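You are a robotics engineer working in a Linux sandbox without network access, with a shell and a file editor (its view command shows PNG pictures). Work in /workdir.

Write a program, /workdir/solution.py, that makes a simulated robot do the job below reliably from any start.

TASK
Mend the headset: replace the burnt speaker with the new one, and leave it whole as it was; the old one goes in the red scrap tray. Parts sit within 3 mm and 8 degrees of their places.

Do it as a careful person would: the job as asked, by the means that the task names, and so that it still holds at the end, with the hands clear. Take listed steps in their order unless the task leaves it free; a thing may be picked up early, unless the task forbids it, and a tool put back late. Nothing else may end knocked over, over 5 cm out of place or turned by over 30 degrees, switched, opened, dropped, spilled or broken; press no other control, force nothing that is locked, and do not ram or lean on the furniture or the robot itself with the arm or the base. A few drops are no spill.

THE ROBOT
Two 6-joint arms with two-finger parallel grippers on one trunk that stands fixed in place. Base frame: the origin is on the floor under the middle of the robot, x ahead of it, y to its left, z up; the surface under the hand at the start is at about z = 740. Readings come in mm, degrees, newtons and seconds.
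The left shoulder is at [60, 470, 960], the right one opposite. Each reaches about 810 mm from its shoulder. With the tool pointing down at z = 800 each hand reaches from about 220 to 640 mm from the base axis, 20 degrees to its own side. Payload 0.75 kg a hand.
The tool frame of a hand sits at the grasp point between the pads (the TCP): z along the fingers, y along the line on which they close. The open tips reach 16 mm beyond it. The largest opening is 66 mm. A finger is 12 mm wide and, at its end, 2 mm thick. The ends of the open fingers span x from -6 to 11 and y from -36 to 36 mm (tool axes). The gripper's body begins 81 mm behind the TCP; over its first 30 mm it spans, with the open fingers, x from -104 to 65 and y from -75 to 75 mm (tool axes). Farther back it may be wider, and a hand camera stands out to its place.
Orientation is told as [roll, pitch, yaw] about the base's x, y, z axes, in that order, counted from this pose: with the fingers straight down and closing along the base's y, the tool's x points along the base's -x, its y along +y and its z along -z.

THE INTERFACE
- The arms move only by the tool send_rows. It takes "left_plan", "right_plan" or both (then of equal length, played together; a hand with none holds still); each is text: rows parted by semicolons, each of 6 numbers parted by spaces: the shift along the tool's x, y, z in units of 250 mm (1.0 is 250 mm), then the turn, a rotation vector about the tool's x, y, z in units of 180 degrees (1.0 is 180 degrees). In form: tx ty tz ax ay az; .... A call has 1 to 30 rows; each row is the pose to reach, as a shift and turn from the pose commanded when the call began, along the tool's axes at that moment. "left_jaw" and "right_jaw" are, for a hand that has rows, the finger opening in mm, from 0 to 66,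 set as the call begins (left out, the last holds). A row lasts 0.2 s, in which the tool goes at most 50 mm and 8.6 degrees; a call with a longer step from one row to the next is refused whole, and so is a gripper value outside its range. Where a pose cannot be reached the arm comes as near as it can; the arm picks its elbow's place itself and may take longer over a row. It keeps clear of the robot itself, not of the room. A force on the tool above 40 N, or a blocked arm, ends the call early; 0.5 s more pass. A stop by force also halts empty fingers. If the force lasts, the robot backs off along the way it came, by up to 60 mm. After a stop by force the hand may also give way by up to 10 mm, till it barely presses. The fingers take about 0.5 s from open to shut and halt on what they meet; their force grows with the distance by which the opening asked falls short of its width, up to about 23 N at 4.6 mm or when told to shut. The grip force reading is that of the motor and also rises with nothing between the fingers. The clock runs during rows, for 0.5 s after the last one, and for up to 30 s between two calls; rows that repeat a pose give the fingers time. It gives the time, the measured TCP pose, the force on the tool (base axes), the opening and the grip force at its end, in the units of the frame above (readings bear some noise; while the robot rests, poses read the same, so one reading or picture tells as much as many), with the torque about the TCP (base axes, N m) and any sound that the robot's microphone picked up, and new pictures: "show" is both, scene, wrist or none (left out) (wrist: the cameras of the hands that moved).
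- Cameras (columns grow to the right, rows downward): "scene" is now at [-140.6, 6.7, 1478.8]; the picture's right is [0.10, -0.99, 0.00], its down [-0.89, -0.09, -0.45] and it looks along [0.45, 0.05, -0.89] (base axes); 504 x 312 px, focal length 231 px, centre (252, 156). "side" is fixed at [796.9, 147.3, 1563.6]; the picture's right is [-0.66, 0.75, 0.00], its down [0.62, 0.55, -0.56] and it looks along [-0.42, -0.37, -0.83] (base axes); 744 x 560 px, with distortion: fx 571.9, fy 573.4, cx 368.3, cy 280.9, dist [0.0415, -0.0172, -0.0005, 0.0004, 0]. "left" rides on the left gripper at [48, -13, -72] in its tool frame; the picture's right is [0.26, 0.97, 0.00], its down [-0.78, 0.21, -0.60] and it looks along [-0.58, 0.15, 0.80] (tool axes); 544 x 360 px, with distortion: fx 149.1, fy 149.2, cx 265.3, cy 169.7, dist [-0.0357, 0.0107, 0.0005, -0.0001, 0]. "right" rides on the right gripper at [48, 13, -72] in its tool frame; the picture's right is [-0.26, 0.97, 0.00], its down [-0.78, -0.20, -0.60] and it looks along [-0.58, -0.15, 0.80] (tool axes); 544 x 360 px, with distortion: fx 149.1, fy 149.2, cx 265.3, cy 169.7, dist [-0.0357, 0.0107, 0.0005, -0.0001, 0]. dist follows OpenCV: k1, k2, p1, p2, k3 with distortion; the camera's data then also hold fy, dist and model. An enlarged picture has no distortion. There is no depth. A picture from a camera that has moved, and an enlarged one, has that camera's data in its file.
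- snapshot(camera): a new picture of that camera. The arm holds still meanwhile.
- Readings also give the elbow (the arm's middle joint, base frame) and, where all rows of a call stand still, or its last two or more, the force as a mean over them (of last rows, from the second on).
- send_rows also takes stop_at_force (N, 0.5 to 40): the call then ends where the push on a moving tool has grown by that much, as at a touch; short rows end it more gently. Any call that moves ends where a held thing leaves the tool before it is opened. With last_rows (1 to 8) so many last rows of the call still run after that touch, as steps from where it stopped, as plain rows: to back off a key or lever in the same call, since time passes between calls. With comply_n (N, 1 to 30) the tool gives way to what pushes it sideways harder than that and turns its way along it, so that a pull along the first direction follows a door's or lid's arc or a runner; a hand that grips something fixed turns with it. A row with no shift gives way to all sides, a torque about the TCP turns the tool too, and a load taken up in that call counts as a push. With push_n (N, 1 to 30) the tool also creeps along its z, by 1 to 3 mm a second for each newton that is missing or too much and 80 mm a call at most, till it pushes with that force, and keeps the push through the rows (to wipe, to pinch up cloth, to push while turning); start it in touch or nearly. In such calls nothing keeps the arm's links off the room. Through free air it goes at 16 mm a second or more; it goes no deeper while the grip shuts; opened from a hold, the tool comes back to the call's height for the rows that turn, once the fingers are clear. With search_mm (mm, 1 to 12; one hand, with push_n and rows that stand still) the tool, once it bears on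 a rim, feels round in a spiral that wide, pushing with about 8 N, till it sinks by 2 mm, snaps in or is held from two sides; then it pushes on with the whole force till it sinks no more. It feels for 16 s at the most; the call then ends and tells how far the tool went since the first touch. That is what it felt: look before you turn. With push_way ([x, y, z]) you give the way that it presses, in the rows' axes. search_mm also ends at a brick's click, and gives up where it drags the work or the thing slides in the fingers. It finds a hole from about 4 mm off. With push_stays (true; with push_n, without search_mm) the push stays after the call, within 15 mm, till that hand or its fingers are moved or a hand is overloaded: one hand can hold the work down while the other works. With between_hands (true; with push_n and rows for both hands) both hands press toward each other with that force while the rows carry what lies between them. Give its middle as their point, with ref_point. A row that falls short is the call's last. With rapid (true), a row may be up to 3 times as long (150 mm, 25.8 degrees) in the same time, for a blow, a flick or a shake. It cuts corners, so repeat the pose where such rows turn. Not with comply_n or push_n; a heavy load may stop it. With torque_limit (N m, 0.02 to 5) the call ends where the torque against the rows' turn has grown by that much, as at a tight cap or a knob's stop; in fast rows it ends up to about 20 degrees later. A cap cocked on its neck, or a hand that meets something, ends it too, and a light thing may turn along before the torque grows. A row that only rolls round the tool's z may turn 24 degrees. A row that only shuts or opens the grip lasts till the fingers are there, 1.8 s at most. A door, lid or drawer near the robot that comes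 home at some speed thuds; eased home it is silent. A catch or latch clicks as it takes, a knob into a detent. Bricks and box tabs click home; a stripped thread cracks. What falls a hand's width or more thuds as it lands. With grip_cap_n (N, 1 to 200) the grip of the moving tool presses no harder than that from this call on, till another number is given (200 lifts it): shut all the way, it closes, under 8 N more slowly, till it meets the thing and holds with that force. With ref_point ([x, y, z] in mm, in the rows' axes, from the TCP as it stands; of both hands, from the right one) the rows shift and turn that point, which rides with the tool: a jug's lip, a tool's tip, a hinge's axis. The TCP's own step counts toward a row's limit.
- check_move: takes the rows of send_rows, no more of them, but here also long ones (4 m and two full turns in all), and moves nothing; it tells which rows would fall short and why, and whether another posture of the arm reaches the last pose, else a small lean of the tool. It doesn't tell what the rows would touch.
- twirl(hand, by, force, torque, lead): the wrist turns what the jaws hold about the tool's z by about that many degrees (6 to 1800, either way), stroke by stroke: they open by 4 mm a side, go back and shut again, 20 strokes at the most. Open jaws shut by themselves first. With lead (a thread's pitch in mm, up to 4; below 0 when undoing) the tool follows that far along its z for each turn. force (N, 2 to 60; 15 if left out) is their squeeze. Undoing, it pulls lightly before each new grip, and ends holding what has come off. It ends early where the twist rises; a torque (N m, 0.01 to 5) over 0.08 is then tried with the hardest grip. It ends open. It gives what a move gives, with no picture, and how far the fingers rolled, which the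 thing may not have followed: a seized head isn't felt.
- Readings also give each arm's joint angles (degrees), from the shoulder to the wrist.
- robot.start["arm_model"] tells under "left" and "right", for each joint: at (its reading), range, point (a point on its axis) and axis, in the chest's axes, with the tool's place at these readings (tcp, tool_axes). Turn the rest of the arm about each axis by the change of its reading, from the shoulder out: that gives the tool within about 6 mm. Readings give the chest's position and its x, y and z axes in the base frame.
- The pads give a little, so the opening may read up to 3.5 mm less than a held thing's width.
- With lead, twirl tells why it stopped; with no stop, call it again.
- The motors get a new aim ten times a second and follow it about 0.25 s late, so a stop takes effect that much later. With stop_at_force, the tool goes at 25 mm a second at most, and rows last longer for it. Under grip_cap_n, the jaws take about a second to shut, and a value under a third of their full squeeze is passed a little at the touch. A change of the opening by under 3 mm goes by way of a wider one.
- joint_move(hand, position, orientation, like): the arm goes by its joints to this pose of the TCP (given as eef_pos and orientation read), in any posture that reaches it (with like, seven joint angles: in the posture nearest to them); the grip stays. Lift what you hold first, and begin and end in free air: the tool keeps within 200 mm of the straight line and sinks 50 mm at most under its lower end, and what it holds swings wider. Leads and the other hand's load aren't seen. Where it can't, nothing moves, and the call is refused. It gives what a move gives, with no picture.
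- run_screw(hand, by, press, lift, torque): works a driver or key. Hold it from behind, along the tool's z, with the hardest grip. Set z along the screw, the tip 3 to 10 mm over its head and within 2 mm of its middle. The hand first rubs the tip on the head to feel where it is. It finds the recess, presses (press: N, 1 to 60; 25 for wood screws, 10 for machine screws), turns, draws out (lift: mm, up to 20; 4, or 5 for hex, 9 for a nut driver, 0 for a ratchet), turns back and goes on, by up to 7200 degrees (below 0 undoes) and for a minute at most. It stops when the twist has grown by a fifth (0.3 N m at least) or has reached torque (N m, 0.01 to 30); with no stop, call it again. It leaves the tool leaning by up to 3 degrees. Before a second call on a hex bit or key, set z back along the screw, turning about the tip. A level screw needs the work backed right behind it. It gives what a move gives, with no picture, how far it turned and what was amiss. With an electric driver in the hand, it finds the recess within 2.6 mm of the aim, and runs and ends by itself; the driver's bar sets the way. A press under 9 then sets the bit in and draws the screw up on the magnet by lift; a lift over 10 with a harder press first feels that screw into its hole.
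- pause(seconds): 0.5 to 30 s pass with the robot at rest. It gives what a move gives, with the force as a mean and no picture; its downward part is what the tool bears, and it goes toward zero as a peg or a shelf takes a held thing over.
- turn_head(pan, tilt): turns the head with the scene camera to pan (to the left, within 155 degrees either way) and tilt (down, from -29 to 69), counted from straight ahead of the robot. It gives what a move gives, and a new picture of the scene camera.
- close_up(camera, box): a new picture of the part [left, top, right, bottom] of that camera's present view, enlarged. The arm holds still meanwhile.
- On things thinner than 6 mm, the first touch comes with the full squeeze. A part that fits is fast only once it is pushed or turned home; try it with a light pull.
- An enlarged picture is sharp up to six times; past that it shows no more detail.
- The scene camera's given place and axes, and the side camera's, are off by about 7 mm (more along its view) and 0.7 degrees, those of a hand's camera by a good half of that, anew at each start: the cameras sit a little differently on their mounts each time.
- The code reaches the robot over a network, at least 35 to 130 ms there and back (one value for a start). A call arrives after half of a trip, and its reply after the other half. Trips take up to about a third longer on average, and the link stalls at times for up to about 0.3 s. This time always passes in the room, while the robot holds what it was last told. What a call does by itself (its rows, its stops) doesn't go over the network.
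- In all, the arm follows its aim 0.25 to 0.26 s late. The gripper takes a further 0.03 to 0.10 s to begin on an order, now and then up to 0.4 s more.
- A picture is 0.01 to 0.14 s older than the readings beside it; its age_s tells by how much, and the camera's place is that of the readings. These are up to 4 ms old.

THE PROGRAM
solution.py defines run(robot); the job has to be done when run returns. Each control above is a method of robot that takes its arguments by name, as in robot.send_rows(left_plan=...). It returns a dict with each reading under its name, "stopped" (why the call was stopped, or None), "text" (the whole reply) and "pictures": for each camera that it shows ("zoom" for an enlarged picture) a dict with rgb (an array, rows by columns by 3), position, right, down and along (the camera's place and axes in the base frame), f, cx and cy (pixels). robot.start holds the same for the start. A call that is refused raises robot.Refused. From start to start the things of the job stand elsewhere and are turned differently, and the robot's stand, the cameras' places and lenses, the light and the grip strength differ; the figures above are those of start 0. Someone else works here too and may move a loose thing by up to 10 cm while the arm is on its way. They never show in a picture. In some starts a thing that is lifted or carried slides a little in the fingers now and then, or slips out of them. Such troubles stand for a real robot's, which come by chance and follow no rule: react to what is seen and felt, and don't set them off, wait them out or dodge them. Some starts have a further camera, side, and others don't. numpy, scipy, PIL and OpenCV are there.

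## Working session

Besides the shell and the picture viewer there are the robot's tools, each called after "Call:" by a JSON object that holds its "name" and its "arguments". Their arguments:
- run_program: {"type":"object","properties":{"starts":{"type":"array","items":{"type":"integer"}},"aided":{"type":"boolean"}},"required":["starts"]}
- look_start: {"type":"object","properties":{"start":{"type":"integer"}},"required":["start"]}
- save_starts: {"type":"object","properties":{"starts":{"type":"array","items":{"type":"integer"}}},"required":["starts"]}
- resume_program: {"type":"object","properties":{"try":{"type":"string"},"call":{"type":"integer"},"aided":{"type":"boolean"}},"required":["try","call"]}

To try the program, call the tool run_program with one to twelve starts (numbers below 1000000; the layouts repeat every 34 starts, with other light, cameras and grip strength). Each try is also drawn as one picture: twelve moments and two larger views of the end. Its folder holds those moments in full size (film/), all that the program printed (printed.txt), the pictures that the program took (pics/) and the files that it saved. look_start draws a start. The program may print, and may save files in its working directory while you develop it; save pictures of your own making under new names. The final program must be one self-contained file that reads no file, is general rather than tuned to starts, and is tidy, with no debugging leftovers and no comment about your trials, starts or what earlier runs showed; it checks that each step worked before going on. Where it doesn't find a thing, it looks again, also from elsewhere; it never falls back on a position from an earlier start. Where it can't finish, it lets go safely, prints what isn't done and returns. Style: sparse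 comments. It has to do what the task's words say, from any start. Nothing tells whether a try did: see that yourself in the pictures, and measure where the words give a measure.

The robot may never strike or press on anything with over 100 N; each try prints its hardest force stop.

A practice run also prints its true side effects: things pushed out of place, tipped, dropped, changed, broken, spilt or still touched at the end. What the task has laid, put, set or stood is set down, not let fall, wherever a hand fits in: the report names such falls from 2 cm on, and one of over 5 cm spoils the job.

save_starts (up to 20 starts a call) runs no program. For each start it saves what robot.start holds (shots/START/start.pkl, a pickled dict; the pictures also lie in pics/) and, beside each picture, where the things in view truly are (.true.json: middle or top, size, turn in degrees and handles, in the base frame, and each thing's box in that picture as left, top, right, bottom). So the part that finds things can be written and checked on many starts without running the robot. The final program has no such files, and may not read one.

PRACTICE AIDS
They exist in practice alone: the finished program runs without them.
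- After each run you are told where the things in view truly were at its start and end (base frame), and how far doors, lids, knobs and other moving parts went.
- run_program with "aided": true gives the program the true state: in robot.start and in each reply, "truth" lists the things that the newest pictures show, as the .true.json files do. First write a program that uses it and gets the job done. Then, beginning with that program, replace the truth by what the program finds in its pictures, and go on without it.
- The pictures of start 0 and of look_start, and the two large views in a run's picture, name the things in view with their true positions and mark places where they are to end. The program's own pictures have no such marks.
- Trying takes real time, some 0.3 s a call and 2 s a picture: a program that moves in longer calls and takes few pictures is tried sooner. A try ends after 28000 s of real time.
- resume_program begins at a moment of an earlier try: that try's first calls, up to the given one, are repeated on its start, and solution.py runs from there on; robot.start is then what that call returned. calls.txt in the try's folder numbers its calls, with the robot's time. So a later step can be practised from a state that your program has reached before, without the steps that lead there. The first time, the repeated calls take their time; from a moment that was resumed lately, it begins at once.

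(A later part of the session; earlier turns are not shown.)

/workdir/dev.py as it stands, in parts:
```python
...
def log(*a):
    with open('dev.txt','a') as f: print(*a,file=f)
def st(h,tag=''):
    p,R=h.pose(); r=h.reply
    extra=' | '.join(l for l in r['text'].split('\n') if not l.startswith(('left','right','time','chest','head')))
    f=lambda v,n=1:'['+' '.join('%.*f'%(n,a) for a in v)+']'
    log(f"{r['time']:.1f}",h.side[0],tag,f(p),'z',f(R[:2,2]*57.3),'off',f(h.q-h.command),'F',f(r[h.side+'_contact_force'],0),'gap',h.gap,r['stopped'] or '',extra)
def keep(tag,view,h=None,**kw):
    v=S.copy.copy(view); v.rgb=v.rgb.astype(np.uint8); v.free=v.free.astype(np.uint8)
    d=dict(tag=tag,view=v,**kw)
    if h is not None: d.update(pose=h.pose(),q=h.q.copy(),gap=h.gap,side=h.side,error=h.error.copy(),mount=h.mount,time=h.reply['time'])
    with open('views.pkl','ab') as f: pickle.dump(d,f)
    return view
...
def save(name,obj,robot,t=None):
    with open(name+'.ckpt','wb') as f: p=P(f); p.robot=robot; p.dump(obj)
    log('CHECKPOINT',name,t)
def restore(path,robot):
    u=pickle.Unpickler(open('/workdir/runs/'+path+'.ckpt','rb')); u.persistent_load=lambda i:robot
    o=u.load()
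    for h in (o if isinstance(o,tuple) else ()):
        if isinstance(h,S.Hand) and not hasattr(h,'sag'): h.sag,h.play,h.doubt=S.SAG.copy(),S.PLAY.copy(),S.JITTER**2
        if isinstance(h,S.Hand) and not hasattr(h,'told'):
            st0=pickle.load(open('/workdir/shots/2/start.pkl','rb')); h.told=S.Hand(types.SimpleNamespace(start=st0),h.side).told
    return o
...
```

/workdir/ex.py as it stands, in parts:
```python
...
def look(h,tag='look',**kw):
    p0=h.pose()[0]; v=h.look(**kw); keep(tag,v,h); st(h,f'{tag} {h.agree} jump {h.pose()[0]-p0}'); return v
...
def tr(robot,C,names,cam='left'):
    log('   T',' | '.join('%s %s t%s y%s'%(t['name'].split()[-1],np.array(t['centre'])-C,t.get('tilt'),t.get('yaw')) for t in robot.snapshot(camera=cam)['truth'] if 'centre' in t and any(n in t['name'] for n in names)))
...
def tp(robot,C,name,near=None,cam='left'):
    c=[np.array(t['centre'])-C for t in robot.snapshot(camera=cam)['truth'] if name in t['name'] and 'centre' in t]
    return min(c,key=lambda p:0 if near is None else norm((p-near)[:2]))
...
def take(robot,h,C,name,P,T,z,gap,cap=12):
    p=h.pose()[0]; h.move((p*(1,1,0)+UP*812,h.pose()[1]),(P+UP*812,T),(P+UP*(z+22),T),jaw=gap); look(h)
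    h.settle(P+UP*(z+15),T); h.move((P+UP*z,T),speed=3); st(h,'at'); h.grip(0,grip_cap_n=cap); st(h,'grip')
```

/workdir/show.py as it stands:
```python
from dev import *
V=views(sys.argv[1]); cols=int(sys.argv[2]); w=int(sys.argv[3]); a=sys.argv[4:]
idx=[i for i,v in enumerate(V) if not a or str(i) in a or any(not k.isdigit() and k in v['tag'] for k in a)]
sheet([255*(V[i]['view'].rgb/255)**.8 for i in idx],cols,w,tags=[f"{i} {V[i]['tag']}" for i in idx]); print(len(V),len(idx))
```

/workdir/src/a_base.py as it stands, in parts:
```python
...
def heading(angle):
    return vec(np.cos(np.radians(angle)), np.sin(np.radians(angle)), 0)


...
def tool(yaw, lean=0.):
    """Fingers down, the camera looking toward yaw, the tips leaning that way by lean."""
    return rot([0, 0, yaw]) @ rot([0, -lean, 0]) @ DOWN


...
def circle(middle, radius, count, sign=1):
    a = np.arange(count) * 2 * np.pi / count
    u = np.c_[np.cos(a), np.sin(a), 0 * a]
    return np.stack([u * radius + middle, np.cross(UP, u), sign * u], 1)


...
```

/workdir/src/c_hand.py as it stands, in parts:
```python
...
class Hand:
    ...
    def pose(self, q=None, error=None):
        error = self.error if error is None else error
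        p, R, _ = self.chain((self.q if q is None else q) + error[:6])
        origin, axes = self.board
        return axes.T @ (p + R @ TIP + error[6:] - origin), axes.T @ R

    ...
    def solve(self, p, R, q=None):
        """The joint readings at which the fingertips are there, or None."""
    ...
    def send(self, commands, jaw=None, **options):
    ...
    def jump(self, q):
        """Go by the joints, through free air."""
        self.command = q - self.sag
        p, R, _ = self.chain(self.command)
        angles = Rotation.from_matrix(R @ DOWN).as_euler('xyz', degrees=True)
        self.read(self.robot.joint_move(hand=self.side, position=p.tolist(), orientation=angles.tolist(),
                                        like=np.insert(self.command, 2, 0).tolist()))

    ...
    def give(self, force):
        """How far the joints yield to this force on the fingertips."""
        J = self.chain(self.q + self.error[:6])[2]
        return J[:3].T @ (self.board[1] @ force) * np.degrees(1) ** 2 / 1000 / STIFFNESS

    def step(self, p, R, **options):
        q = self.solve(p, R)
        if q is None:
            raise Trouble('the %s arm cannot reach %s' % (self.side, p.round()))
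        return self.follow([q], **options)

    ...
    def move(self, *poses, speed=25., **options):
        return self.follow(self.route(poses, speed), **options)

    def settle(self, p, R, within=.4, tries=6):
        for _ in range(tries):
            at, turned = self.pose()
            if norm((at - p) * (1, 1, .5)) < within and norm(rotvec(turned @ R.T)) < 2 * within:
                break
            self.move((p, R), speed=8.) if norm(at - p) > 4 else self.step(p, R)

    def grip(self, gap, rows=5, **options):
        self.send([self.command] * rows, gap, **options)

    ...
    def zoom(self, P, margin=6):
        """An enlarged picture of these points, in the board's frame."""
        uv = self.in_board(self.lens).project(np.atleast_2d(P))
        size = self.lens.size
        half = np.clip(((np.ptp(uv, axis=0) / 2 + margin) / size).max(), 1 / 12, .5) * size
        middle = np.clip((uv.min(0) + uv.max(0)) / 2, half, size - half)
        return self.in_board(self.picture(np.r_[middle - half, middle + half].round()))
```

Call:
{"name": "resume_program", "arguments": {"try": "runs/022_start2", "call": 193, "aided": true}}

```text
start 2: the program ran to its end; ended at 214 s after 60 calls; force stops 0; side effects: none; picture: runs/031_start2/film.png
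truly, at the start (base frame, mm): new speaker middle [324.0, -85.0, 758.0], turned -99.0 degrees; red dust screen middle [423.0, 20.0, 777.0], turned -90.0 degrees; black ear pad middle [423.0, 20.0, 780.0], turned -90.0 degrees; scrap top [312.0, -232.0, 755.0], turned -158.0 degrees; red scrap tray middle [312.0, -232.0, 760.0], turned -158.0 degrees; black headset middle [482.0, -49.0, 772.0], turned -90.0 degrees; blue project board middle [452.0, 2.0, 765.0], turned -90.0 degrees
truly, at the end (base frame, mm): new speaker middle [324.0, -85.0, 758.0], turned -99.0 degrees; orange gasket middle [423.0, 20.0, 776.0], turned -90.0 degrees; blue speaker plate middle [424.0, 20.0, 775.0], turned -90.0 degrees; white pin middle [447.0, -3.0, 771.0], turned -91.0 degrees; white pin middle [400.0, 44.0, 772.0], turned -76.0 degrees; white pin middle [400.0, -3.0, 771.0], turned -90.0 degrees; red dust screen middle [366.0, 206.0, 755.0], turned -91.0 degrees; black ear pad middle [464.0, 208.0, 764.0], turned -89.0 degrees; burnt speaker middle [423.0, 20.0, 770.0], turned -90.0 degrees; scrap top [312.0, -232.0, 755.0], turned -158.0 degrees; blue project board middle [452.0, 2.0, 765.0], turned -90.0 degrees; black headset middle [482.0, -49.0, 773.0], turned -90.0 degrees; red scrap tray middle [312.0, -232.0, 760.0], turned -158.0 degrees; green t-shirt middle [619.0, -472.0, 773.0]; headset leaflet middle [782.0, -58.0, 873.0], turned -85.0 degrees; yellow basket middle [632.0, -466.0, 770.0], turned -90.0 degrees
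```

```bash
cd /workdir && d=$(ls -d runs/* | tail -1); cat $d/dev.txt | cut -c1-190; python3 show.py $d 4 400 grip hand over in left press
```

```text
161.0 l look (95, 123) jump [ 0.19  0.19 -0.54] [135.8 175.0 788.0] z [13.3 -11.0] off [0.2 0.7 -0.7 -0.4 0.6 0.4] F [0 -1 1] gap 17.8  
167.9 l at [132.6 176.1 766.0] z [13.1 -11.1] off [-0.1 0.0 0.1 0.0 0.6 0.3] F [-4 2 9] gap 17.7  
170.1 l grip [134.7 176.2 766.2] z [13.6 -11.1] off [-0.1 0.1 0.1 -0.4 0.1 0.5] F [-1 1 8] gap 7.9  
172.7 l up [136.8 174.9 789.9] z [14.1 -11.6] off [0.2 2.1 0.8 -0.2 -0.3 -0.0] F [1 -1 -3] gap 7.8  
   T pin [ 23. -23. 771.] t1 y-90.0 | pin [ 24.  24. 772.] t1 y-90.0 | pin [137. 175. 787.] t0 y-70.0
176.0 l look (155, 222) jump [-2.12  0.44 -0.25] [-26.4 24.7 793.0] z [11.8 -11.9] off [-0.0 0.8 -0.7 0.2 1.0 0.2] F [-0 -1 2] gap 7.8  
offset [ 0.87  1.25 -3.26]
186.6 l over [-23.6 23.3 789.2] z [12.5 -12.6] off [0.1 2.1 0.1 0.1 0.2 -0.4] F [2 -4 -1] gap 7.8  
   T plate [  0.   1. 775.] t1 y-90.0 | pin [-23.  24. 786.] t0 y-75.0 | pin [-23. -23. 771.] t1 y-90.0
189.1 l in [-23.0 22.7 780.2] z [12.7 -12.2] off [-0.0 0.3 0.6 -0.5 0.6 0.6] F [-2 5 4] gap 7.8  
   T plate [  0.   1. 775.] t1 y-90.0 | pin [ 23. -23. 771.] t1 y-90.0 | pin [-23.  24. 777.] t3 y-75.0
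CHECKPOINT a 189.1
192.7 l off [-21.2 21.1 798.2] z [12.8 -12.9] off [0.1 2.3 0.4 0.1 -0.2 0.0] F [-0 -0 -3] gap 17.9  
   T plate [  0.   1. 775.] t1 y-90.0 | pin [ 23. -23. 771.] t1 y-90.0 | pin [-23.  24. 777.] t3 y-75.0 | pin [-23. -22. 771.] t1 y-90.0
194.6 l look (166, 220) jump [-0.06 -0.67 -0.69] [-22.1 23.7 795.0] z [0.1 0.1] off [0.1 0.5 0.7 -0.3 -0.1 0.1] F [-3 4 0] gap 0.0  
201.8 l press [-22.1 23.1 788.0] z [0.2 -0.4] off [0.1 -0.0 0.0 0.0 0.1 -0.0] F [-1 0 4] gap 0.0  
   T plate [  0.   1. 775.] t1 y-90.0 | pin [-22.  24. 777.] t7 y-76.0 | pin [-23. -22. 771.] t1 y-90.0
203.9 l press [-20.6 21.1 786.8] z [0.4 -0.7] off [0.1 -0.0 0.1 0.1 0.4 -0.1] F [-4 4 8] gap 0.0  
   T plate [  1.   0. 775.] t1 y-90.0 | pin [-21.  23. 776.] t14 y-76.0 | pin [-23. -22. 771.] t1 y-90.0
206.3 l press [-20.2 20.7 786.2] z [0.7 -1.1] off [0.1 -0.7 -0.0 0.2 -0.0 -0.2] F [0 -0 16] gap 0.0  
   T plate [  1.   0. 775.] t1 y-90.0 | pin [-21.  23. 775.] t16 y-76.0 | pin [-23. -23. 771.] t1 y-90.0
209.2 l press [-19.9 20.5 785.9] z [0.9 -1.1] off [0.2 -1.1 -0.1 0.0 0.4 -0.1] F [-4 4 19] gap 0.0  
   T plate [  1.   0. 775.] t1 y-90.0 | pin [-21.  22. 775.] t16 y-76.0 | pin [-23. -23. 771.] t1 y-90.0
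212.4 l press [-20.6 20.4 782.9] z [0.6 -0.9] off [0.2 -1.1 -0.5 0.2 1.1 -0.2] F [-5 6 22] gap 0.0  heard: snap
   T plate [  1.   0. 775.] t1 y-90.0 | pin [-22.  23. 772.] t16 y-76.0 | pin [-23. -23. 771.] t2 y-90.0
   T plate [  1.   0. 775.] t1 y-90.0 | pin [ 24. -23. 771.] t2 y-91.0 | pin [-23.  24. 772.] t3 y-76.0
CHECKPOINT z 214.1
10 7
```

View /workdir/pics/m1.png

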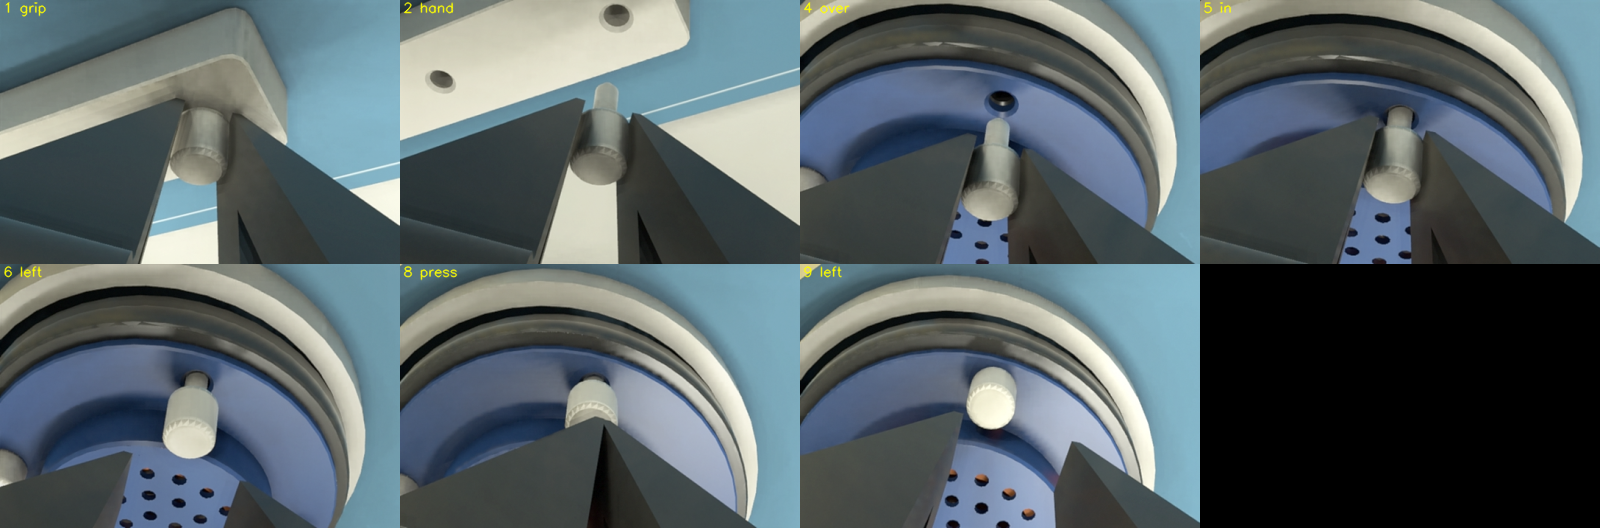

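```bash
cd /workdir
tail -1 runs/031_start2/calls.txt; grep -n "189.1" runs/031_start2/calls.txt
cat >> ex.py <<'E'
def push(h,p0,T,limit=16,fmax=22,tag='push'):
    f=2
    for k in range(20):
        z=h.pose()[0][2]; p=p0.copy(); p[2]=z-1.5
        h.step(p,T,free=False,load=h.give(UP*f)); st(h,tag+' %.1f'%f)
        f=max(0,f+1.6*(h.pose()[0][2]-p[2]))
        if 'heard' in h.reply['text'] or f>fmax or h.pose()[0][2]<p0[2]-limit: break
def put2(robot,h,C,name,goal,hold,T,z0,z1,gap):
    p=h.pose()[0]; g=goal+hold; h.move((p*(1,1,0)+UP*(z0+20),h.pose()[1]),(g+UP*(z0+20),T),(g+UP*(z0+6),T)); look(h)
    h.settle(g+UP*(z0+2),T)
    d=(tp(robot,C,name,goal)-h.pose()[0]); log('offset',d); d[2]=0
    h.settle(goal-d+UP*z0,T); keep('hand',h.zoom(circle(UP*774,52,12)[:,0]),h); tr(robot,C,[name,'plate'])
    h.move((goal-d+UP*z1,T),speed=2,free=False); st(h,'down'); tr(robot,C,[name])
    push(h,goal-d+UP*z1,T); tr(robot,C,[name]); keep('hand',h.zoom(circle(UP*774,52,12)[:,0]),h)
    h.step(h.pose()[0],T,free=False)
    h.grip(gap); st(h,'open'); h.move((h.pose()[0]*(1,1,0)+UP*810,T),speed=8); look(h); keep('done',h.zoom(circle(UP*774,52,12)[:,0]),h); tr(robot,C,[name])
E
cat > solution.py <<'E'
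import sys; sys.path.insert(0,'/workdir')
from ex import *
def run(robot):
    L,R,C=restore('031_start2/z',robot); h=L; c=vec(0.5,.5,0)
    try:
        T=tool(0)
        take(robot,h,C,'screen',vec(-58,186,0),T,754.5,66,12); keep('hand',h.zoom(circle(h.pose()[0],40,12)[:,0]),h)
        put2(robot,h,C,'screen',c,0*c,T,790,779,62)
        save('a',(L,R,C),robot,h.reply['time'])
        T=tool(-45); hold=heading(45)*36.5
        take(robot,h,C,'pad',vec(40,188,0)+hold,T,766,34,15); keep('hand',h.zoom(circle(vec(40,188,770),52,12)[:,0]),h)
        put2(robot,h,C,'pad',c,hold,T,802,788,30)
    finally: save('z',(L,R,C),robot,h.reply['time'])
E
```

```text
253 214.2 s snapshot
189:189 156.6 s send_rows
225:225 189.1 s send_rows
226:226 189.1 s close_up
```

Call:
{"name": "resume_program", "arguments": {"try": "runs/031_start2", "call": 253, "aided": true}}

```text
start 2: the program ran to its end; ended at 284 s after 81 calls; force stops 0; side effects: none; picture: runs/032_start2/film.png
truly, at the start (base frame, mm): new speaker middle [324.0, -85.0, 758.0], turned -99.0 degrees; red dust screen middle [423.0, 20.0, 777.0], turned -90.0 degrees; black ear pad middle [423.0, 20.0, 780.0], turned -90.0 degrees; scrap top [312.0, -232.0, 755.0], turned -158.0 degrees; red scrap tray middle [312.0, -232.0, 760.0], turned -158.0 degrees; black headset middle [482.0, -49.0, 772.0], turned -90.0 degrees; blue project board middle [452.0, 2.0, 765.0], turned -90.0 degrees
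truly, at the end (base frame, mm): new speaker middle [324.0, -85.0, 758.0], turned -99.0 degrees; blue speaker plate middle [423.0, 20.0, 775.0], turned -90.0 degrees; white pin middle [400.0, -3.0, 771.0], turned -90.0 degrees; red dust screen middle [423.0, 20.0, 779.0], turned -94.0 degrees; black ear pad middle [423.0, 20.0, 783.0], turned -89.0 degrees; scrap top [312.0, -232.0, 755.0], turned -158.0 degrees; blue project board middle [452.0, 2.0, 765.0], turned -90.0 degrees; black headset middle [482.0, -49.0, 774.0], turned -90.0 degrees; red scrap tray middle [312.0, -232.0, 760.0], turned -158.0 degrees; headset leaflet middle [782.0, -58.0, 873.0], turned -85.0 degrees; green t-shirt middle [619.0, -472.0, 773.0]; yellow basket middle [632.0, -466.0, 770.0], turned -90.0 degrees
```

```bash
cd /workdir && d=$(ls -d runs/* | tail -1); cat $d/dev.txt | cut -c1-150; python3 show.py $d 4 400 hand done
```

```text
217.0 l look (148, 170) jump [0.35 1.87 0.21] [-58.3 186.7 780.5] z [0.1 -0.2] off [0.2 -0.0 -0.0 0.0 0.3 -0.2] F [0 -1 1] gap 65.6  
224.7 l at [-57.0 187.5 753.5] z [-0.4 0.1] off [0.0 0.4 -0.2 0.2 0.5 -0.1] F [0 0 1] gap 65.6  
226.8 l grip [-56.2 187.9 753.2] z [-0.1 0.2] off [0.0 0.4 -0.2 -0.2 0.3 0.1] F [1 0 0] gap 54.1  
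230.1 l look (111, 139) jump [-1.03 -1.44  0.24] [-2.4 0.8 790.3] z [-0.4 0.4] off [-0.1 0.6 0.2 -0.1 0.2 0.1] F [0 1 1] gap 54.1  
offset [-1.33  1.91  2.68]
   T plate [  0.   0. 775.] t1 y-90.0 | screen [  1.   0. 793.] t1 y-92.0
238.9 l down [2.0 -1.3 780.0] z [-0.1 0.1] off [0.2 0.7 -0.4 -0.1 0.5 0.1] F [0 -1 2] gap 54.1  
   T screen [  1.   0. 783.] t1 y-92.0
239.7 l push 2.0 [2.2 -0.9 779.6] z [-0.1 0.1] off [0.1 2.1 -0.5 0.0 0.4 -0.2] F [-0 -1 -1] gap 54.1  
240.4 l push 3.7 [1.8 -0.7 777.7] z [-0.2 0.1] off [-0.2 1.9 -0.3 0.1 0.2 -0.2] F [3 -4 -0] gap 54.1  
241.2 l push 3.2 [1.3 -0.6 775.6] z [-0.2 0.2] off [-0.2 0.3 -0.3 0.1 0.3 -0.0] F [-3 4 6] gap 54.2  heard: snap
   T screen [  0.   1. 779.] t0 y-92.0
243.9 l open [0.3 0.2 775.2] z [-0.2 0.3] off [-0.1 2.3 -0.0 0.0 0.4 0.1] F [4 -7 -1] gap 62.0  
245.9 l look (142, 158) jump [ 0.16 -0.1   0.32] [0.2 0.4 808.8] z [-0.2 0.1] off [-0.1 2.6 0.4 0.0 0.1 0.1] F [0 -0 -4] gap 62.0  
   T screen [  0.   1. 779.] t1 y-92.0
CHECKPOINT a 245.9
249.5 l look (98, 99) jump [1.22 1.27 0.82] [67.7 218.1 792.1] z [0.4 -0.1] off [-0.1 -0.0 0.4 -0.1 0.0 0.0] F [1 -1 2] gap 34.6  
256.7 l at [64.7 214.8 765.4] z [-0.3 0.2] off [0.1 0.4 0.1 -0.0 0.5 0.2] F [-1 -0 1] gap 34.6  
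259.3 l grip [66.1 215.1 764.6] z [-0.1 0.1] off [0.0 0.4 0.1 -0.1 0.1 -0.2] F [-2 1 4] gap 16.3  
262.6 l look (162, 199) jump [-1.32 -1.05 -0.95] [25.3 24.3 804.0] z [-0.1 0.2] off [-0.2 0.7 -0.2 -0.1 0.1 -0.4] F [-0 2 1] gap 16.2  
offset [-25.51 -24.45   0.28]
   T plate [  0.   1. 775.] t1 y-91.0 | pad [  1.   1. 803.] t0 y-89.0
271.6 l down [24.6 25.7 784.4] z [-0.3 0.3] off [-0.1 0.8 -0.2 0.0 0.3 0.1] F [0 0 0] gap 15.8  
   T pad [  0.   1. 787.] t4 y-88.0
272.4 l push 2.0 [25.5 25.0 783.6] z [0.1 -0.1] off [0.2 -0.2 0.1 -0.0 -0.1 0.0] F [-1 -0 12] gap 15.8  
273.2 l push 3.2 [25.6 25.1 783.7] z [0.0 0.0] off [0.2 -0.2 0.7 -0.0 0.1 -0.4] F [-5 5 7] gap 15.8  
273.9 l push 5.8 [26.0 24.6 783.5] z [0.1 -0.1] off [0.2 -0.5 0.5 0.0 0.2 -0.4] F [-4 6 12] gap 15.8  
274.7 l push 7.7 [26.2 24.5 783.2] z [0.2 -0.2] off [0.2 -0.7 0.4 -0.0 -0.2 -0.6] F [-1 0 17] gap 15.8  
275.4 l push 9.7 [26.2 24.5 783.1] z [0.1 -0.1] off [0.2 -0.9 0.1 0.0 -0.0 -0.5] F [1 -1 16] gap 15.8  
276.2 l push 12.0 [26.2 24.5 783.1] z [0.0 -0.1] off [0.2 -1.1 -0.3 0.1 0.2 -0.5] F [-2 2 17] gap 15.8  
276.9 l push 14.5 [26.2 24.6 783.1] z [0.1 -0.3] off [0.2 -1.7 -1.0 0.2 -0.0 -0.4] F [3 -3 25] gap 15.8  
277.7 l push 16.8 [26.1 24.5 783.0] z [-0.0 -0.0] off [-0.2 -1.6 -0.9 0.1 0.3 -0.3] F [-4 4 21] gap 15.8  
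278.4 l push 19.0 [25.6 24.9 783.3] z [0.2 -0.2] off [-0.1 -0.4 -1.0 0.0 -0.2 0.3] F [6 -5 13] gap 15.8  
279.2 l push 21.8 [25.7 25.0 783.0] z [0.1 -0.1] off [0.2 -2.6 -0.5 0.0 -0.2 0.6] F [-3 4 24] gap 15.8  
   T pad [  1.   1. 786.] t4 y-88.0
281.8 l open [28.6 26.1 784.0] z [0.1 0.2] off [0.0 0.9 -0.2 -0.3 0.7 0.3] F [-2 4 5] gap 29.8  
283.6 l look (161, 195) jump [-0.12  0.17 -0.03] [29.6 25.5 811.1] z [0.4 -0.1] off [0.2 2.4 0.8 -0.3 -0.2 0.3] F [2 -1 -2] gap 29.7  
   T pad [  0.   0. 783.] t1 y-89.0
CHECKPOINT z 283.6
14 8
```

View /workdir/pics/m1.png

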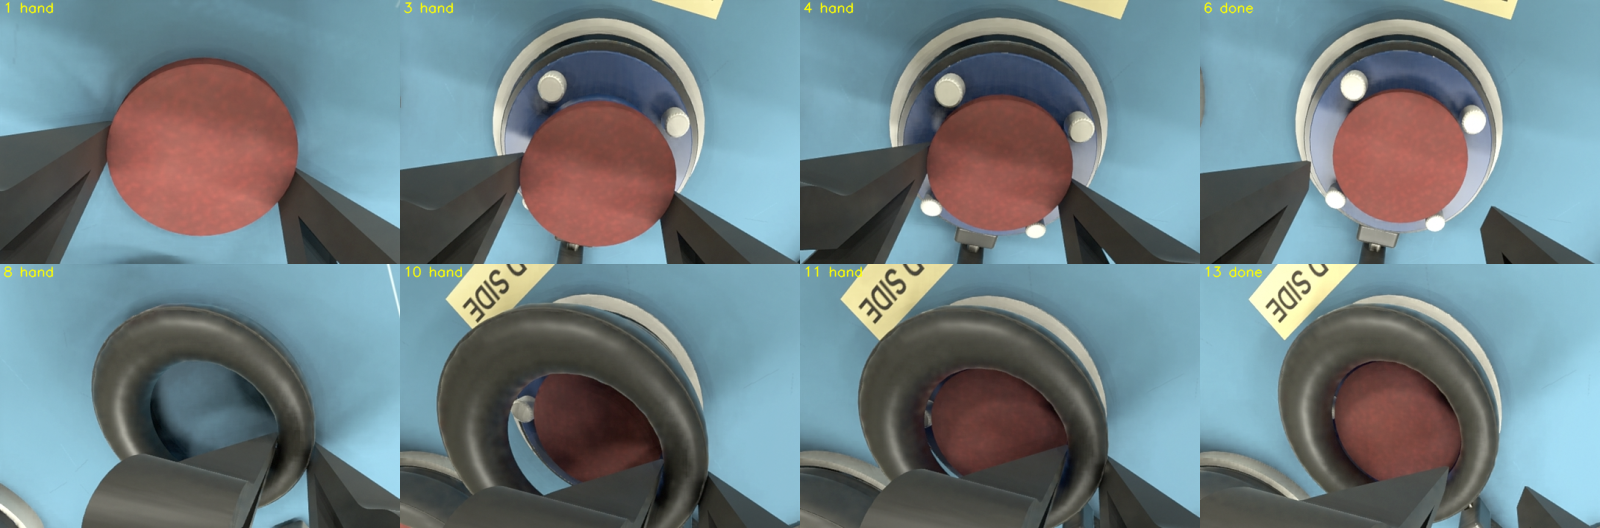

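```bash
cd /workdir
tail -1 runs/032_start2/calls.txt
cat > solution.py <<'E'
import sys; sys.path.insert(0,'/workdir')
from ex import *
def run(robot):
    L,R,C=restore('032_start2/z',robot); h=L; c=vec(0.3,.5,0)
    try:
        T=tool(-45)
        h.move((c+UP*812,T),jaw=66); look(h); keep('over',h.zoom(circle(UP*780,52,12)[:,0]),h)
        h.settle(c+UP*804,T); h.move((c+UP*796,T),speed=2,free=False); st(h,'down')
        push(h,c+UP*796,T,fmax=25); tr(robot,C,['pad','plate']); keep('hand',h.zoom(circle(UP*780,52,12)[:,0]),h)
        h.move((c+UP*812,T),speed=6); keep('done',h.zoom(circle(UP*780,52,12)[:,0]),h);  tr(robot,C,['pad','plate'])
    finally: save('z',(L,R,C),robot,h.reply['time'])
E
```

```text
334 283.9 s snapshot
```

Call:
{"name": "resume_program", "arguments": {"try": "runs/032_start2", "call": 334, "aided": true}}

```text
start 2: the program crashed; ended at 301 s after 24 calls; force stops 0; side effects: hp pad is still touched; picture: runs/033_start2/film.png
truly, at the start (base frame, mm): new speaker middle [324.0, -85.0, 758.0], turned -99.0 degrees; red dust screen middle [423.0, 20.0, 777.0], turned -90.0 degrees; black ear pad middle [423.0, 20.0, 780.0], turned -90.0 degrees; scrap top [312.0, -232.0, 755.0], turned -158.0 degrees; red scrap tray middle [312.0, -232.0, 760.0], turned -158.0 degrees; black headset middle [482.0, -49.0, 772.0], turned -90.0 degrees; blue project board middle [452.0, 2.0, 765.0], turned -90.0 degrees
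truly, at the end (base frame, mm): new speaker middle [324.0, -85.0, 758.0], turned -99.0 degrees; blue speaker plate middle [424.0, 20.0, 775.0], turned -91.0 degrees; white pin middle [447.0, 44.0, 771.0], turned -91.0 degrees; white pin middle [401.0, 44.0, 771.0], turned -100.0 degrees; white pin middle [400.0, -2.0, 771.0], turned -91.0 degrees; red dust screen middle [424.0, 20.0, 779.0], turned -95.0 degrees; black ear pad middle [424.0, 21.0, 782.0], turned -90.0 degrees; scrap top [312.0, -232.0, 755.0], turned -158.0 degrees; blue project board middle [452.0, 2.0, 765.0], turned -90.0 degrees; black headset middle [482.0, -49.0, 774.0], turned -91.0 degrees; red scrap tray middle [312.0, -232.0, 760.0], turned -158.0 degrees; headset leaflet middle [782.0, -58.0, 873.0], turned -85.0 degrees; green t-shirt middle [619.0, -472.0, 773.0]; yellow basket middle [632.0, -466.0, 770.0], turned -90.0 degrees
Traceback (most recent call last):
  File "solution.py", line 10, in run
    h.move((c+UP*812,T),speed=6); keep('done',h.zoom(circle(UP*780,52,12)[:,0]),h);  tr(robot,C,['pad','plate'])
    ~~~~~~^^^^^^^^^^^^^^^^^^^^^^
  File "/workdir/src/c_hand.py", line 188, in move
    return self.follow(self.route(poses, speed), **options)
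           ~~~~~~~~~~~^^^^^^^^^^^^^^^^^^^^^^^^^^^^^^^^^^^^^
  File "/workdir/src/c_hand.py", line 146, in follow
    done = self.send(commands, jaw, **options)
  File "/workdir/src/c_hand.py", line 121, in send
    self.read(self.robot.send_rows(**options))
              ~~~~~~~~~~~~~~~~~~~~^^^^^^^^^^^
Refused: row 1 steps farther than a row can; nothing moved
```

```bash
cd /workdir && d=$(ls -d runs/* | tail -1); cat $d/dev.txt | cut -c1-150; python3 show.py $d 3 400 over hand done
```

```text
285.4 l look (187, 230) jump [-0.6   0.18  0.27] [-1.0 0.0 813.1] z [0.2 -0.0] off [-0.0 0.2 1.0 -0.3 -0.2 -0.0] F [-3 4 1] gap 65.5  
292.4 l down [-0.5 1.5 796.9] z [-0.1 0.2] off [0.2 0.3 0.0 -0.1 0.3 0.4] F [-1 1 6] gap 65.5  heard: snap
293.1 l push 2.0 [-0.0 1.2 796.7] z [-0.0 0.1] off [0.2 -0.0 0.7 -0.1 0.2 0.7] F [-2 2 8] gap 65.5  
293.9 l push 4.0 [0.6 0.5 796.5] z [0.1 -0.1] off [0.2 -0.3 0.6 -0.2 -0.1 0.7] F [-4 5 8] gap 65.5  
294.6 l push 6.1 [0.6 0.6 796.4] z [0.1 -0.1] off [-0.1 -0.6 0.5 -0.2 -0.3 0.7] F [-2 0 13] gap 65.5  
295.4 l push 8.3 [0.6 0.6 796.3] z [0.2 -0.1] off [-0.1 -0.9 0.3 -0.3 -0.3 0.7] F [1 -0 14] gap 65.5  
296.2 l push 10.7 [0.5 0.7 796.1] z [0.2 0.1] off [-0.1 -1.0 -0.2 -0.4 0.0 0.7] F [-4 4 16] gap 65.5  
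296.9 l push 12.8 [0.5 0.9 796.1] z [0.3 0.0] off [0.3 -1.6 -0.6 -0.5 -0.2 0.4] F [3 -5 21] gap 65.4  
297.6 l push 15.1 [0.5 0.9 796.2] z [0.3 0.1] off [0.3 -1.7 -0.3 -0.5 -0.2 0.4] F [-3 4 21] gap 65.7  
298.4 l push 17.6 [0.6 0.9 796.1] z [0.2 0.2] off [0.3 -1.9 -0.6 -0.5 -0.0 0.3] F [-5 5 24] gap 65.7  
299.1 l push 19.8 [0.6 0.8 796.0] z [0.1 0.3] off [0.3 -1.9 -1.3 -0.5 0.7 0.3] F [-6 6 25] gap 65.7  
299.9 l push 22.1 [0.4 1.0 796.1] z [0.2 0.2] off [0.3 -0.5 -1.7 -0.5 0.2 0.2] F [2 -6 18] gap 65.6  
300.6 l push 24.7 [0.4 1.0 796.0] z [0.3 0.1] off [0.3 -3.0 -0.7 -0.5 -0.1 0.0] F [-7 6 28] gap 65.6  
   T plate [  1.   0. 775.] t0 y-91.0 | pad [  1.   1. 782.] t0 y-90.0
CHECKPOINT z 300.6
3 2
```

View /workdir/pics/m1.png

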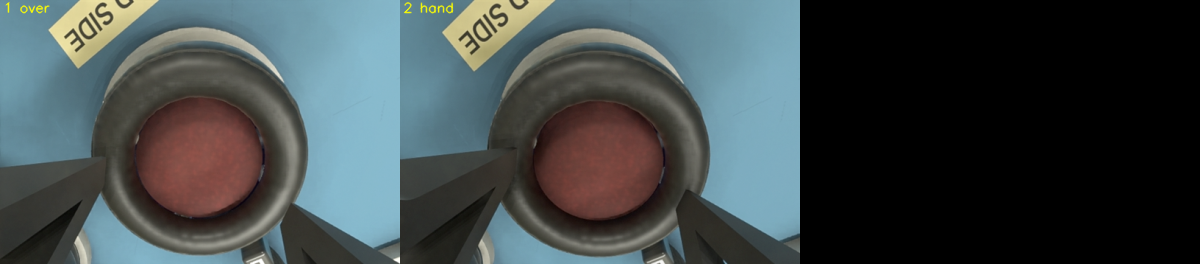

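```bash
cd /workdir
cat > solution.py <<'E'
import sys; sys.path.insert(0,'/workdir')
from ex import *
import time
def run(robot):
    L,R,C=restore('031_start2/z',robot); h=L
    q0=h.solve(vec(-23,23,830),tool(-45,18)); h.sag=SAG.copy(); rng=np.random.default_rng(0)
    np.set_printoptions(precision=2)
    for mode in ('jump','rows'):
        h.jump(q0); base=h.command.copy()
        for k in range(16):
            s=1-2*(k%2); cmd=base+s*vec(.4,1.3,.7,.4,.4,.5)
            t=h.reply['time']
            if mode=='jump': h.jump(cmd+h.sag)
            else: h.send([cmd,cmd,cmd])
            log(mode,s,'%.1f'%(h.reply['time']-t),h.q-cmd,h.pose()[0])
E
```

```text
(no output)
```

Call:
{"name": "resume_program", "arguments": {"try": "runs/031_start2", "call": 253}}

```text
start 2: the program ran to its end; ended at 247 s after 34 calls; force stops 0; side effects: none; picture: runs/034_start2/film.png
truly, at the start (base frame, mm): new speaker middle [324.0, -85.0, 758.0], turned -99.0 degrees; red dust screen middle [423.0, 20.0, 777.0], turned -90.0 degrees; black ear pad middle [423.0, 20.0, 780.0], turned -90.0 degrees; scrap top [312.0, -232.0, 755.0], turned -158.0 degrees; red scrap tray middle [312.0, -232.0, 760.0], turned -158.0 degrees; black headset middle [482.0, -49.0, 772.0], turned -90.0 degrees; blue project board middle [452.0, 2.0, 765.0], turned -90.0 degrees
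truly, at the end (base frame, mm): new speaker middle [324.0, -85.0, 758.0], turned -99.0 degrees; orange gasket middle [423.0, 20.0, 776.0], turned -90.0 degrees; blue speaker plate middle [423.0, 20.0, 775.0], turned -90.0 degrees; white pin middle [446.0, -3.0, 771.0], turned -90.0 degrees; white pin middle [400.0, 44.0, 772.0], turned -99.0 degrees; white pin middle [400.0, -3.0, 771.0], turned -90.0 degrees; red dust screen middle [366.0, 206.0, 755.0], turned -91.0 degrees; black ear pad middle [464.0, 208.0, 764.0], turned -89.0 degrees; burnt speaker middle [423.0, 20.0, 770.0], turned -90.0 degrees; scrap top [312.0, -232.0, 755.0], turned -158.0 degrees; blue project board middle [452.0, 2.0, 765.0], turned -90.0 degrees; black headset middle [482.0, -49.0, 773.0], turned -90.0 degrees; red scrap tray middle [312.0, -232.0, 760.0], turned -158.0 degrees; green t-shirt middle [619.0, -472.0, 773.0]; headset leaflet middle [782.0, -58.0, 873.0], turned -85.0 degrees; yellow basket middle [632.0, -466.0, 770.0], turned -90.0 degrees
```

```bash
cd /workdir && d=$(ls -d runs/* | tail -1); sort -s -k1,2 $d/dev.txt | cut -c1-150
```

```text
jump -1 0.8 [ 0.04  2.05  0.81  0.45  0.52 -0.15] [-18.87  23.3  835.83]
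jump -1 0.8 [ 0.03  2.12  0.83  0.48  0.34 -0.02] [-18.68  23.01 835.19]
jump -1 0.8 [ 0.16  1.98  1.03 -0.05  0.13  0.45] [-18.68  23.08 835.72]
jump -1 0.8 [ 0.2   2.02  0.94 -0.12  0.41  0.38] [-19.09  23.48 835.49]
jump -1 0.8 [0.15 2.1  0.75 0.05 0.54 0.15] [-18.78  23.17 835.64]
jump -1 0.8 [-0.01  2.    0.95  0.43  0.23 -0.16] [-18.34  23.33 835.78]
jump -1 0.8 [ 0.02  2.09  0.83  0.36  0.44 -0.13] [-18.54  23.44 835.44]
jump -1 0.8 [-0.01  2.09  0.84  0.29  0.24  0.08] [-17.8   23.26 835.54]
jump 1 0.8 [-0.17  0.77  0.25  0.03 -0.26 -0.38] [-29.22  25.78 818.44]
jump 1 0.8 [-0.12  0.26  0.13 -0.06 -0.28 -0.05] [-28.2   23.94 823.92]
jump 1 0.8 [-0.13  0.2   0.14 -0.05 -0.26 -0.02] [-28.1   23.97 824.44]
jump 1 0.8 [-0.12  0.33  0.06 -0.07 -0.02 -0.05] [-28.51  24.53 823.44]
jump 1 0.8 [-0.08  0.18  0.31 -0.27 -0.38  0.05] [-28.37  24.46 823.82]
jump 1 0.8 [-0.09  0.23  0.14 -0.15 -0.36 -0.15] [-27.99  23.71 824.26]
jump 1 0.8 [ 0.02  0.39 -0.19 -0.37  0.11  0.13] [-28.33  23.51 824.13]
jump 1 0.8 [ 0.03  0.4  -0.21 -0.35  0.11  0.23] [-28.38  23.25 824.23]
rows -1 1.1 [ 0.4   1.85  0.92 -0.28  0.45  0.45] [-20.03  22.25 837.25]
rows -1 1.1 [0.11 2.14 0.69 0.14 0.2  0.06] [-17.83  21.99 836.02]
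rows -1 1.1 [ 0.53  2.16  0.24 -0.33  0.65  0.66] [-19.23  19.41 838.06]
rows -1 1.1 [ 0.44  2.36  0.54 -0.14  0.44  0.56] [-19.91  20.84 834.59]
rows -1 1.1 [-0.25  2.83 -0.32  0.24  0.8  -0.36] [-13.8   22.26 834.52]
rows -1 1.1 [-0.19  2.4   0.74  0.41  0.03 -0.27] [-16.32  23.58 833.38]
rows -1 1.1 [-0.1   1.66  1.21 -0.14  0.33 -0.14] [-17.16  25.76 837.49]
rows -1 1.1 [-0.12  1.64  1.33  0.34  0.33 -0.14] [-18.45  25.63 836.91]
rows 1 1.2 [ 0.03  0.3   0.45 -0.22 -0.16 -0.02] [-30.43  25.33 821.73]
rows 1 1.2 [-0.08  0.35  0.32 -0.46 -0.36 -0.06] [-28.26  25.2  822.17]
rows 1 1.2 [ 0.43  0.68  0.02 -0.23 -0.18  0.57] [-32.33  21.6  820.54]
rows 1 1.2 [ 0.11  0.65 -0.11  0.02  0.22  0.14] [-30.81  23.52 821.12]
rows 1 1.2 [ 0.03  0.85 -0.5  -0.26 -0.17  0.05] [-27.56  21.78 821.87]
rows 1 1.2 [ 0.03  0.6   0.01 -0.25 -0.1   0.05] [-29.28  23.97 821.27]
rows 1 1.2 [-0.29  0.37  0.31  0.14 -0.26 -0.34] [-28.22  25.77 821.91]
rows 1 1.2 [-0.43 -0.14  0.92  0.25 -0.46 -0.65] [-28.54  27.86 823.42]
```

```bash
cd /workdir
cat > solution.py <<'E'
import sys; sys.path.insert(0,'/workdir')
from ex import *
def run(robot):
    L,R,C=restore('031_start2/z',robot); h=L
    T=tool(-45,18); h.sag=SAG.copy(); P=vec(-23,23,830)
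    qa,qb,qc=[h.solve(P+UP*z,T) for z in (14,0,-6)]; way=np.where(abs(qc-qb)>.03,np.sign(qc-qb),0); log(qc-qb)
    for mode in ('row1','row4','jump'):
        out=[]
        for k in range(8):
            h.jump(qa-way*PLAY); h.jump(qb+way*PLAY); a=h.pose()[0]; c=h.command.copy()
            if mode=='jump': h.jump(qc+way*PLAY)
            else: h.send([c+(qc-qb)*t for t in ((1,) if mode=='row1' else (.25,.5,.75,1))])
            out.append(np.r_[a-P,h.pose()[0]-a])
        log(mode,'mean',np.mean(out,0),'sd',np.std(out,0))
    T=tool(-45); c=vec(0,0,0)
    def go(p,T,tag):
        t=h.reply['time']; q=h.solve(p,T); way=np.where(abs(q-h.q)>.03,np.sign(q-h.q),0)
        try: h.jump(q+way*PLAY); st(h,tag+' %.1fs %s'%(h.reply['time']-t,p))
        except robot.Refused as e: log(tag,p,'refused',e)
    go(vec(-100,150,850),T,'far'); go(vec(100,50,850),tool(20,20),'far'); go(c+UP*830,T,'over'); h.grip(62); look(h)
    for z in (800,790,784,780,777): go(c+UP*z,tool(0),'near')
    go(c+UP*800,tool(0),'up'); go(vec(-70,80,800),T,'board')
    for z in (770,760,755,752,749,745): go(vec(-70,80,z),T,'board')
    go(vec(-70,80,800),T,'up')
E
```

```text
(no output)
```

Call:
{"name": "resume_program", "arguments": {"try": "runs/031_start2", "call": 253}}

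```text
start 2: the program ran to its end; ended at 295 s after 91 calls; force stops 0; side effects: none; picture: runs/035_start2/film.png
truly, at the start (base frame, mm): new speaker middle [324.0, -85.0, 758.0], turned -99.0 degrees; red dust screen middle [423.0, 20.0, 777.0], turned -90.0 degrees; black ear pad middle [423.0, 20.0, 780.0], turned -90.0 degrees; scrap top [312.0, -232.0, 755.0], turned -158.0 degrees; red scrap tray middle [312.0, -232.0, 760.0], turned -158.0 degrees; black headset middle [482.0, -49.0, 772.0], turned -90.0 degrees; blue project board middle [452.0, 2.0, 765.0], turned -90.0 degrees
truly, at the end (base frame, mm): new speaker middle [324.0, -85.0, 758.0], turned -99.0 degrees; orange gasket middle [423.0, 20.0, 776.0], turned -90.0 degrees; blue speaker plate middle [423.0, 20.0, 775.0], turned -90.0 degrees; white pin middle [446.0, -3.0, 771.0], turned -90.0 degrees; white pin middle [447.0, 44.0, 772.0], turned -90.0 degrees; white pin middle [400.0, 44.0, 772.0], turned -99.0 degrees; white pin middle [400.0, -3.0, 771.0], turned -90.0 degrees; red dust screen middle [366.0, 206.0, 755.0], turned -91.0 degrees; black ear pad middle [464.0, 208.0, 764.0], turned -89.0 degrees; burnt speaker middle [423.0, 20.0, 770.0], turned -90.0 degrees; scrap top [312.0, -232.0, 755.0], turned -158.0 degrees; blue project board middle [452.0, 2.0, 765.0], turned -90.0 degrees; black headset middle [482.0, -49.0, 773.0], turned -90.0 degrees; red scrap tray middle [312.0, -232.0, 760.0], turned -158.0 degrees; green t-shirt middle [619.0, -472.0, 773.0]; yellow basket middle [632.0, -466.0, 770.0], turned -90.0 degrees
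```

```bash
cd /workdir && d=$(ls -d runs/* | tail -1); cat $d/dev.txt | cut -c1-250
```

```text
[ 0.    0.56  0.28 -0.05 -0.84  0.07]
row1 mean [ 0.1   1.32 -0.66 -0.07  0.19 -7.03] sd [0.14 0.14 0.25 0.25 0.5  0.5 ]
row4 mean [-0.22  1.15 -0.86 -0.24  0.28 -6.9 ] sd [0.32 0.21 0.31 0.41 0.45 0.9 ]
jump mean [-0.54  0.82 -0.81  0.07  0.14 -6.53] sd [0.15 0.3  0.13 0.26 0.36 0.25]
277.4 l far 1.2s [-100.  150.  850.] [-97.6 148.4 854.0] z [0.6 -0.6] off [0.1 1.8 -0.3 -0.1 -0.1 0.1] F [1 -3 -2] gap 18.3  
279.4 l far 2.0s [100.  50. 850.] [98.7 50.2 846.5] z [18.1 6.7] off [0.2 0.3 1.2 0.3 -0.3 -0.3] F [-5 5 0] gap 18.3  
281.0 l over 1.6s [  0.   0. 830.] [1.3 -2.3 829.5] z [0.7 -0.2] off [0.0 0.4 0.5 -0.4 -0.5 0.3] F [-1 1 0] gap 18.3  
282.8 l look (199, 240) jump [-0.41  0.29  0.68] [-1.3 -0.2 828.4] z [0.1 0.2] off [0.0 0.6 0.5 -0.3 0.2 0.3] F [-4 5 -0] gap 62.0  
284.3 l near 1.5s [  0.   0. 800.] [-1.0 2.6 794.0] z [-0.4 0.5] off [0.1 0.6 0.5 -0.0 -0.0 -0.2] F [-3 5 0] gap 62.0  
285.1 l near 0.8s [  0.   0. 790.] [-0.3 1.7 787.5] z [-0.3 0.4] off [-0.2 0.6 0.5 0.0 0.6 -0.1] F [-4 5 1] gap 62.0  
285.9 l near 0.8s [  0.   0. 784.] [-0.6 0.6 782.0] z [-0.2 0.3] off [-0.2 0.6 -0.3 0.0 0.5 0.4] F [-1 -2 2] gap 62.0  
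286.6 l near 0.7s [  0.   0. 780.] [-0.7 0.9 779.8] z [-0.1 0.2] off [0.0 1.2 -0.0 -0.0 0.4 0.0] F [1 -1 0] gap 62.0  
287.4 l near 0.8s [  0.   0. 777.] [-0.5 0.1 775.9] z [-0.1 0.0] off [0.0 0.3 0.4 0.0 0.2 -0.2] F [0 0 1] gap 62.0  
288.2 l up 0.8s [  0.   0. 800.] [0.1 0.4 797.3] z [-0.0 0.2] off [0.0 2.6 0.5 -0.0 0.1 0.3] F [1 -1 -2] gap 62.0  
289.8 l board 1.6s [-70.  80. 800.] [-69.4 79.4 801.9] z [-0.0 -0.2] off [-0.2 2.1 -0.3 0.1 0.4 0.1] F [3 -4 -2] gap 62.0  
290.7 l board 0.9s [-70.  80. 770.] [-70.3 81.0 769.4] z [0.1 0.1] off [-0.1 0.2 0.1 -0.1 0.1 0.1] F [-0 -0 1] gap 62.0  
291.4 l board 0.7s [-70.  80. 760.] [-71.0 81.3 759.3] z [-0.1 0.3] off [0.1 0.3 0.8 -0.2 0.4 0.1] F [-1 3 0] gap 62.0  
292.2 l board 0.8s [-70.  80. 755.] [-69.0 79.0 755.7] z [0.4 -0.3] off [0.2 0.1 0.7 -0.2 -0.2 -0.3] F [-1 1 2] gap 62.0  
293.0 l board 0.8s [-70.  80. 752.] [-69.0 79.8 752.8] z [0.2 -0.2] off [0.1 0.2 0.7 -0.1 -0.1 -0.2] F [-0 3 2] gap 62.0  
293.7 l board 0.7s [-70.  80. 749.] [-68.6 79.6 752.6] z [0.3 -0.1] off [-0.2 -0.2 0.3 -0.3 0.4 0.3] F [-2 3 8] gap 62.1  
294.5 l board 0.8s [-70.  80. 745.] [-68.4 79.5 752.4] z [0.4 -0.2] off [-0.0 -0.6 0.3 -0.3 0.8 0.8] F [-5 6 18] gap 62.1  
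295.4 l up 0.9s [-70.  80. 800.] [-68.5 78.7 802.0] z [0.4 -0.4] off [-0.0 2.0 0.6 -0.1 -0.2 0.2] F [0 -1 -2] gap 61.8  
```

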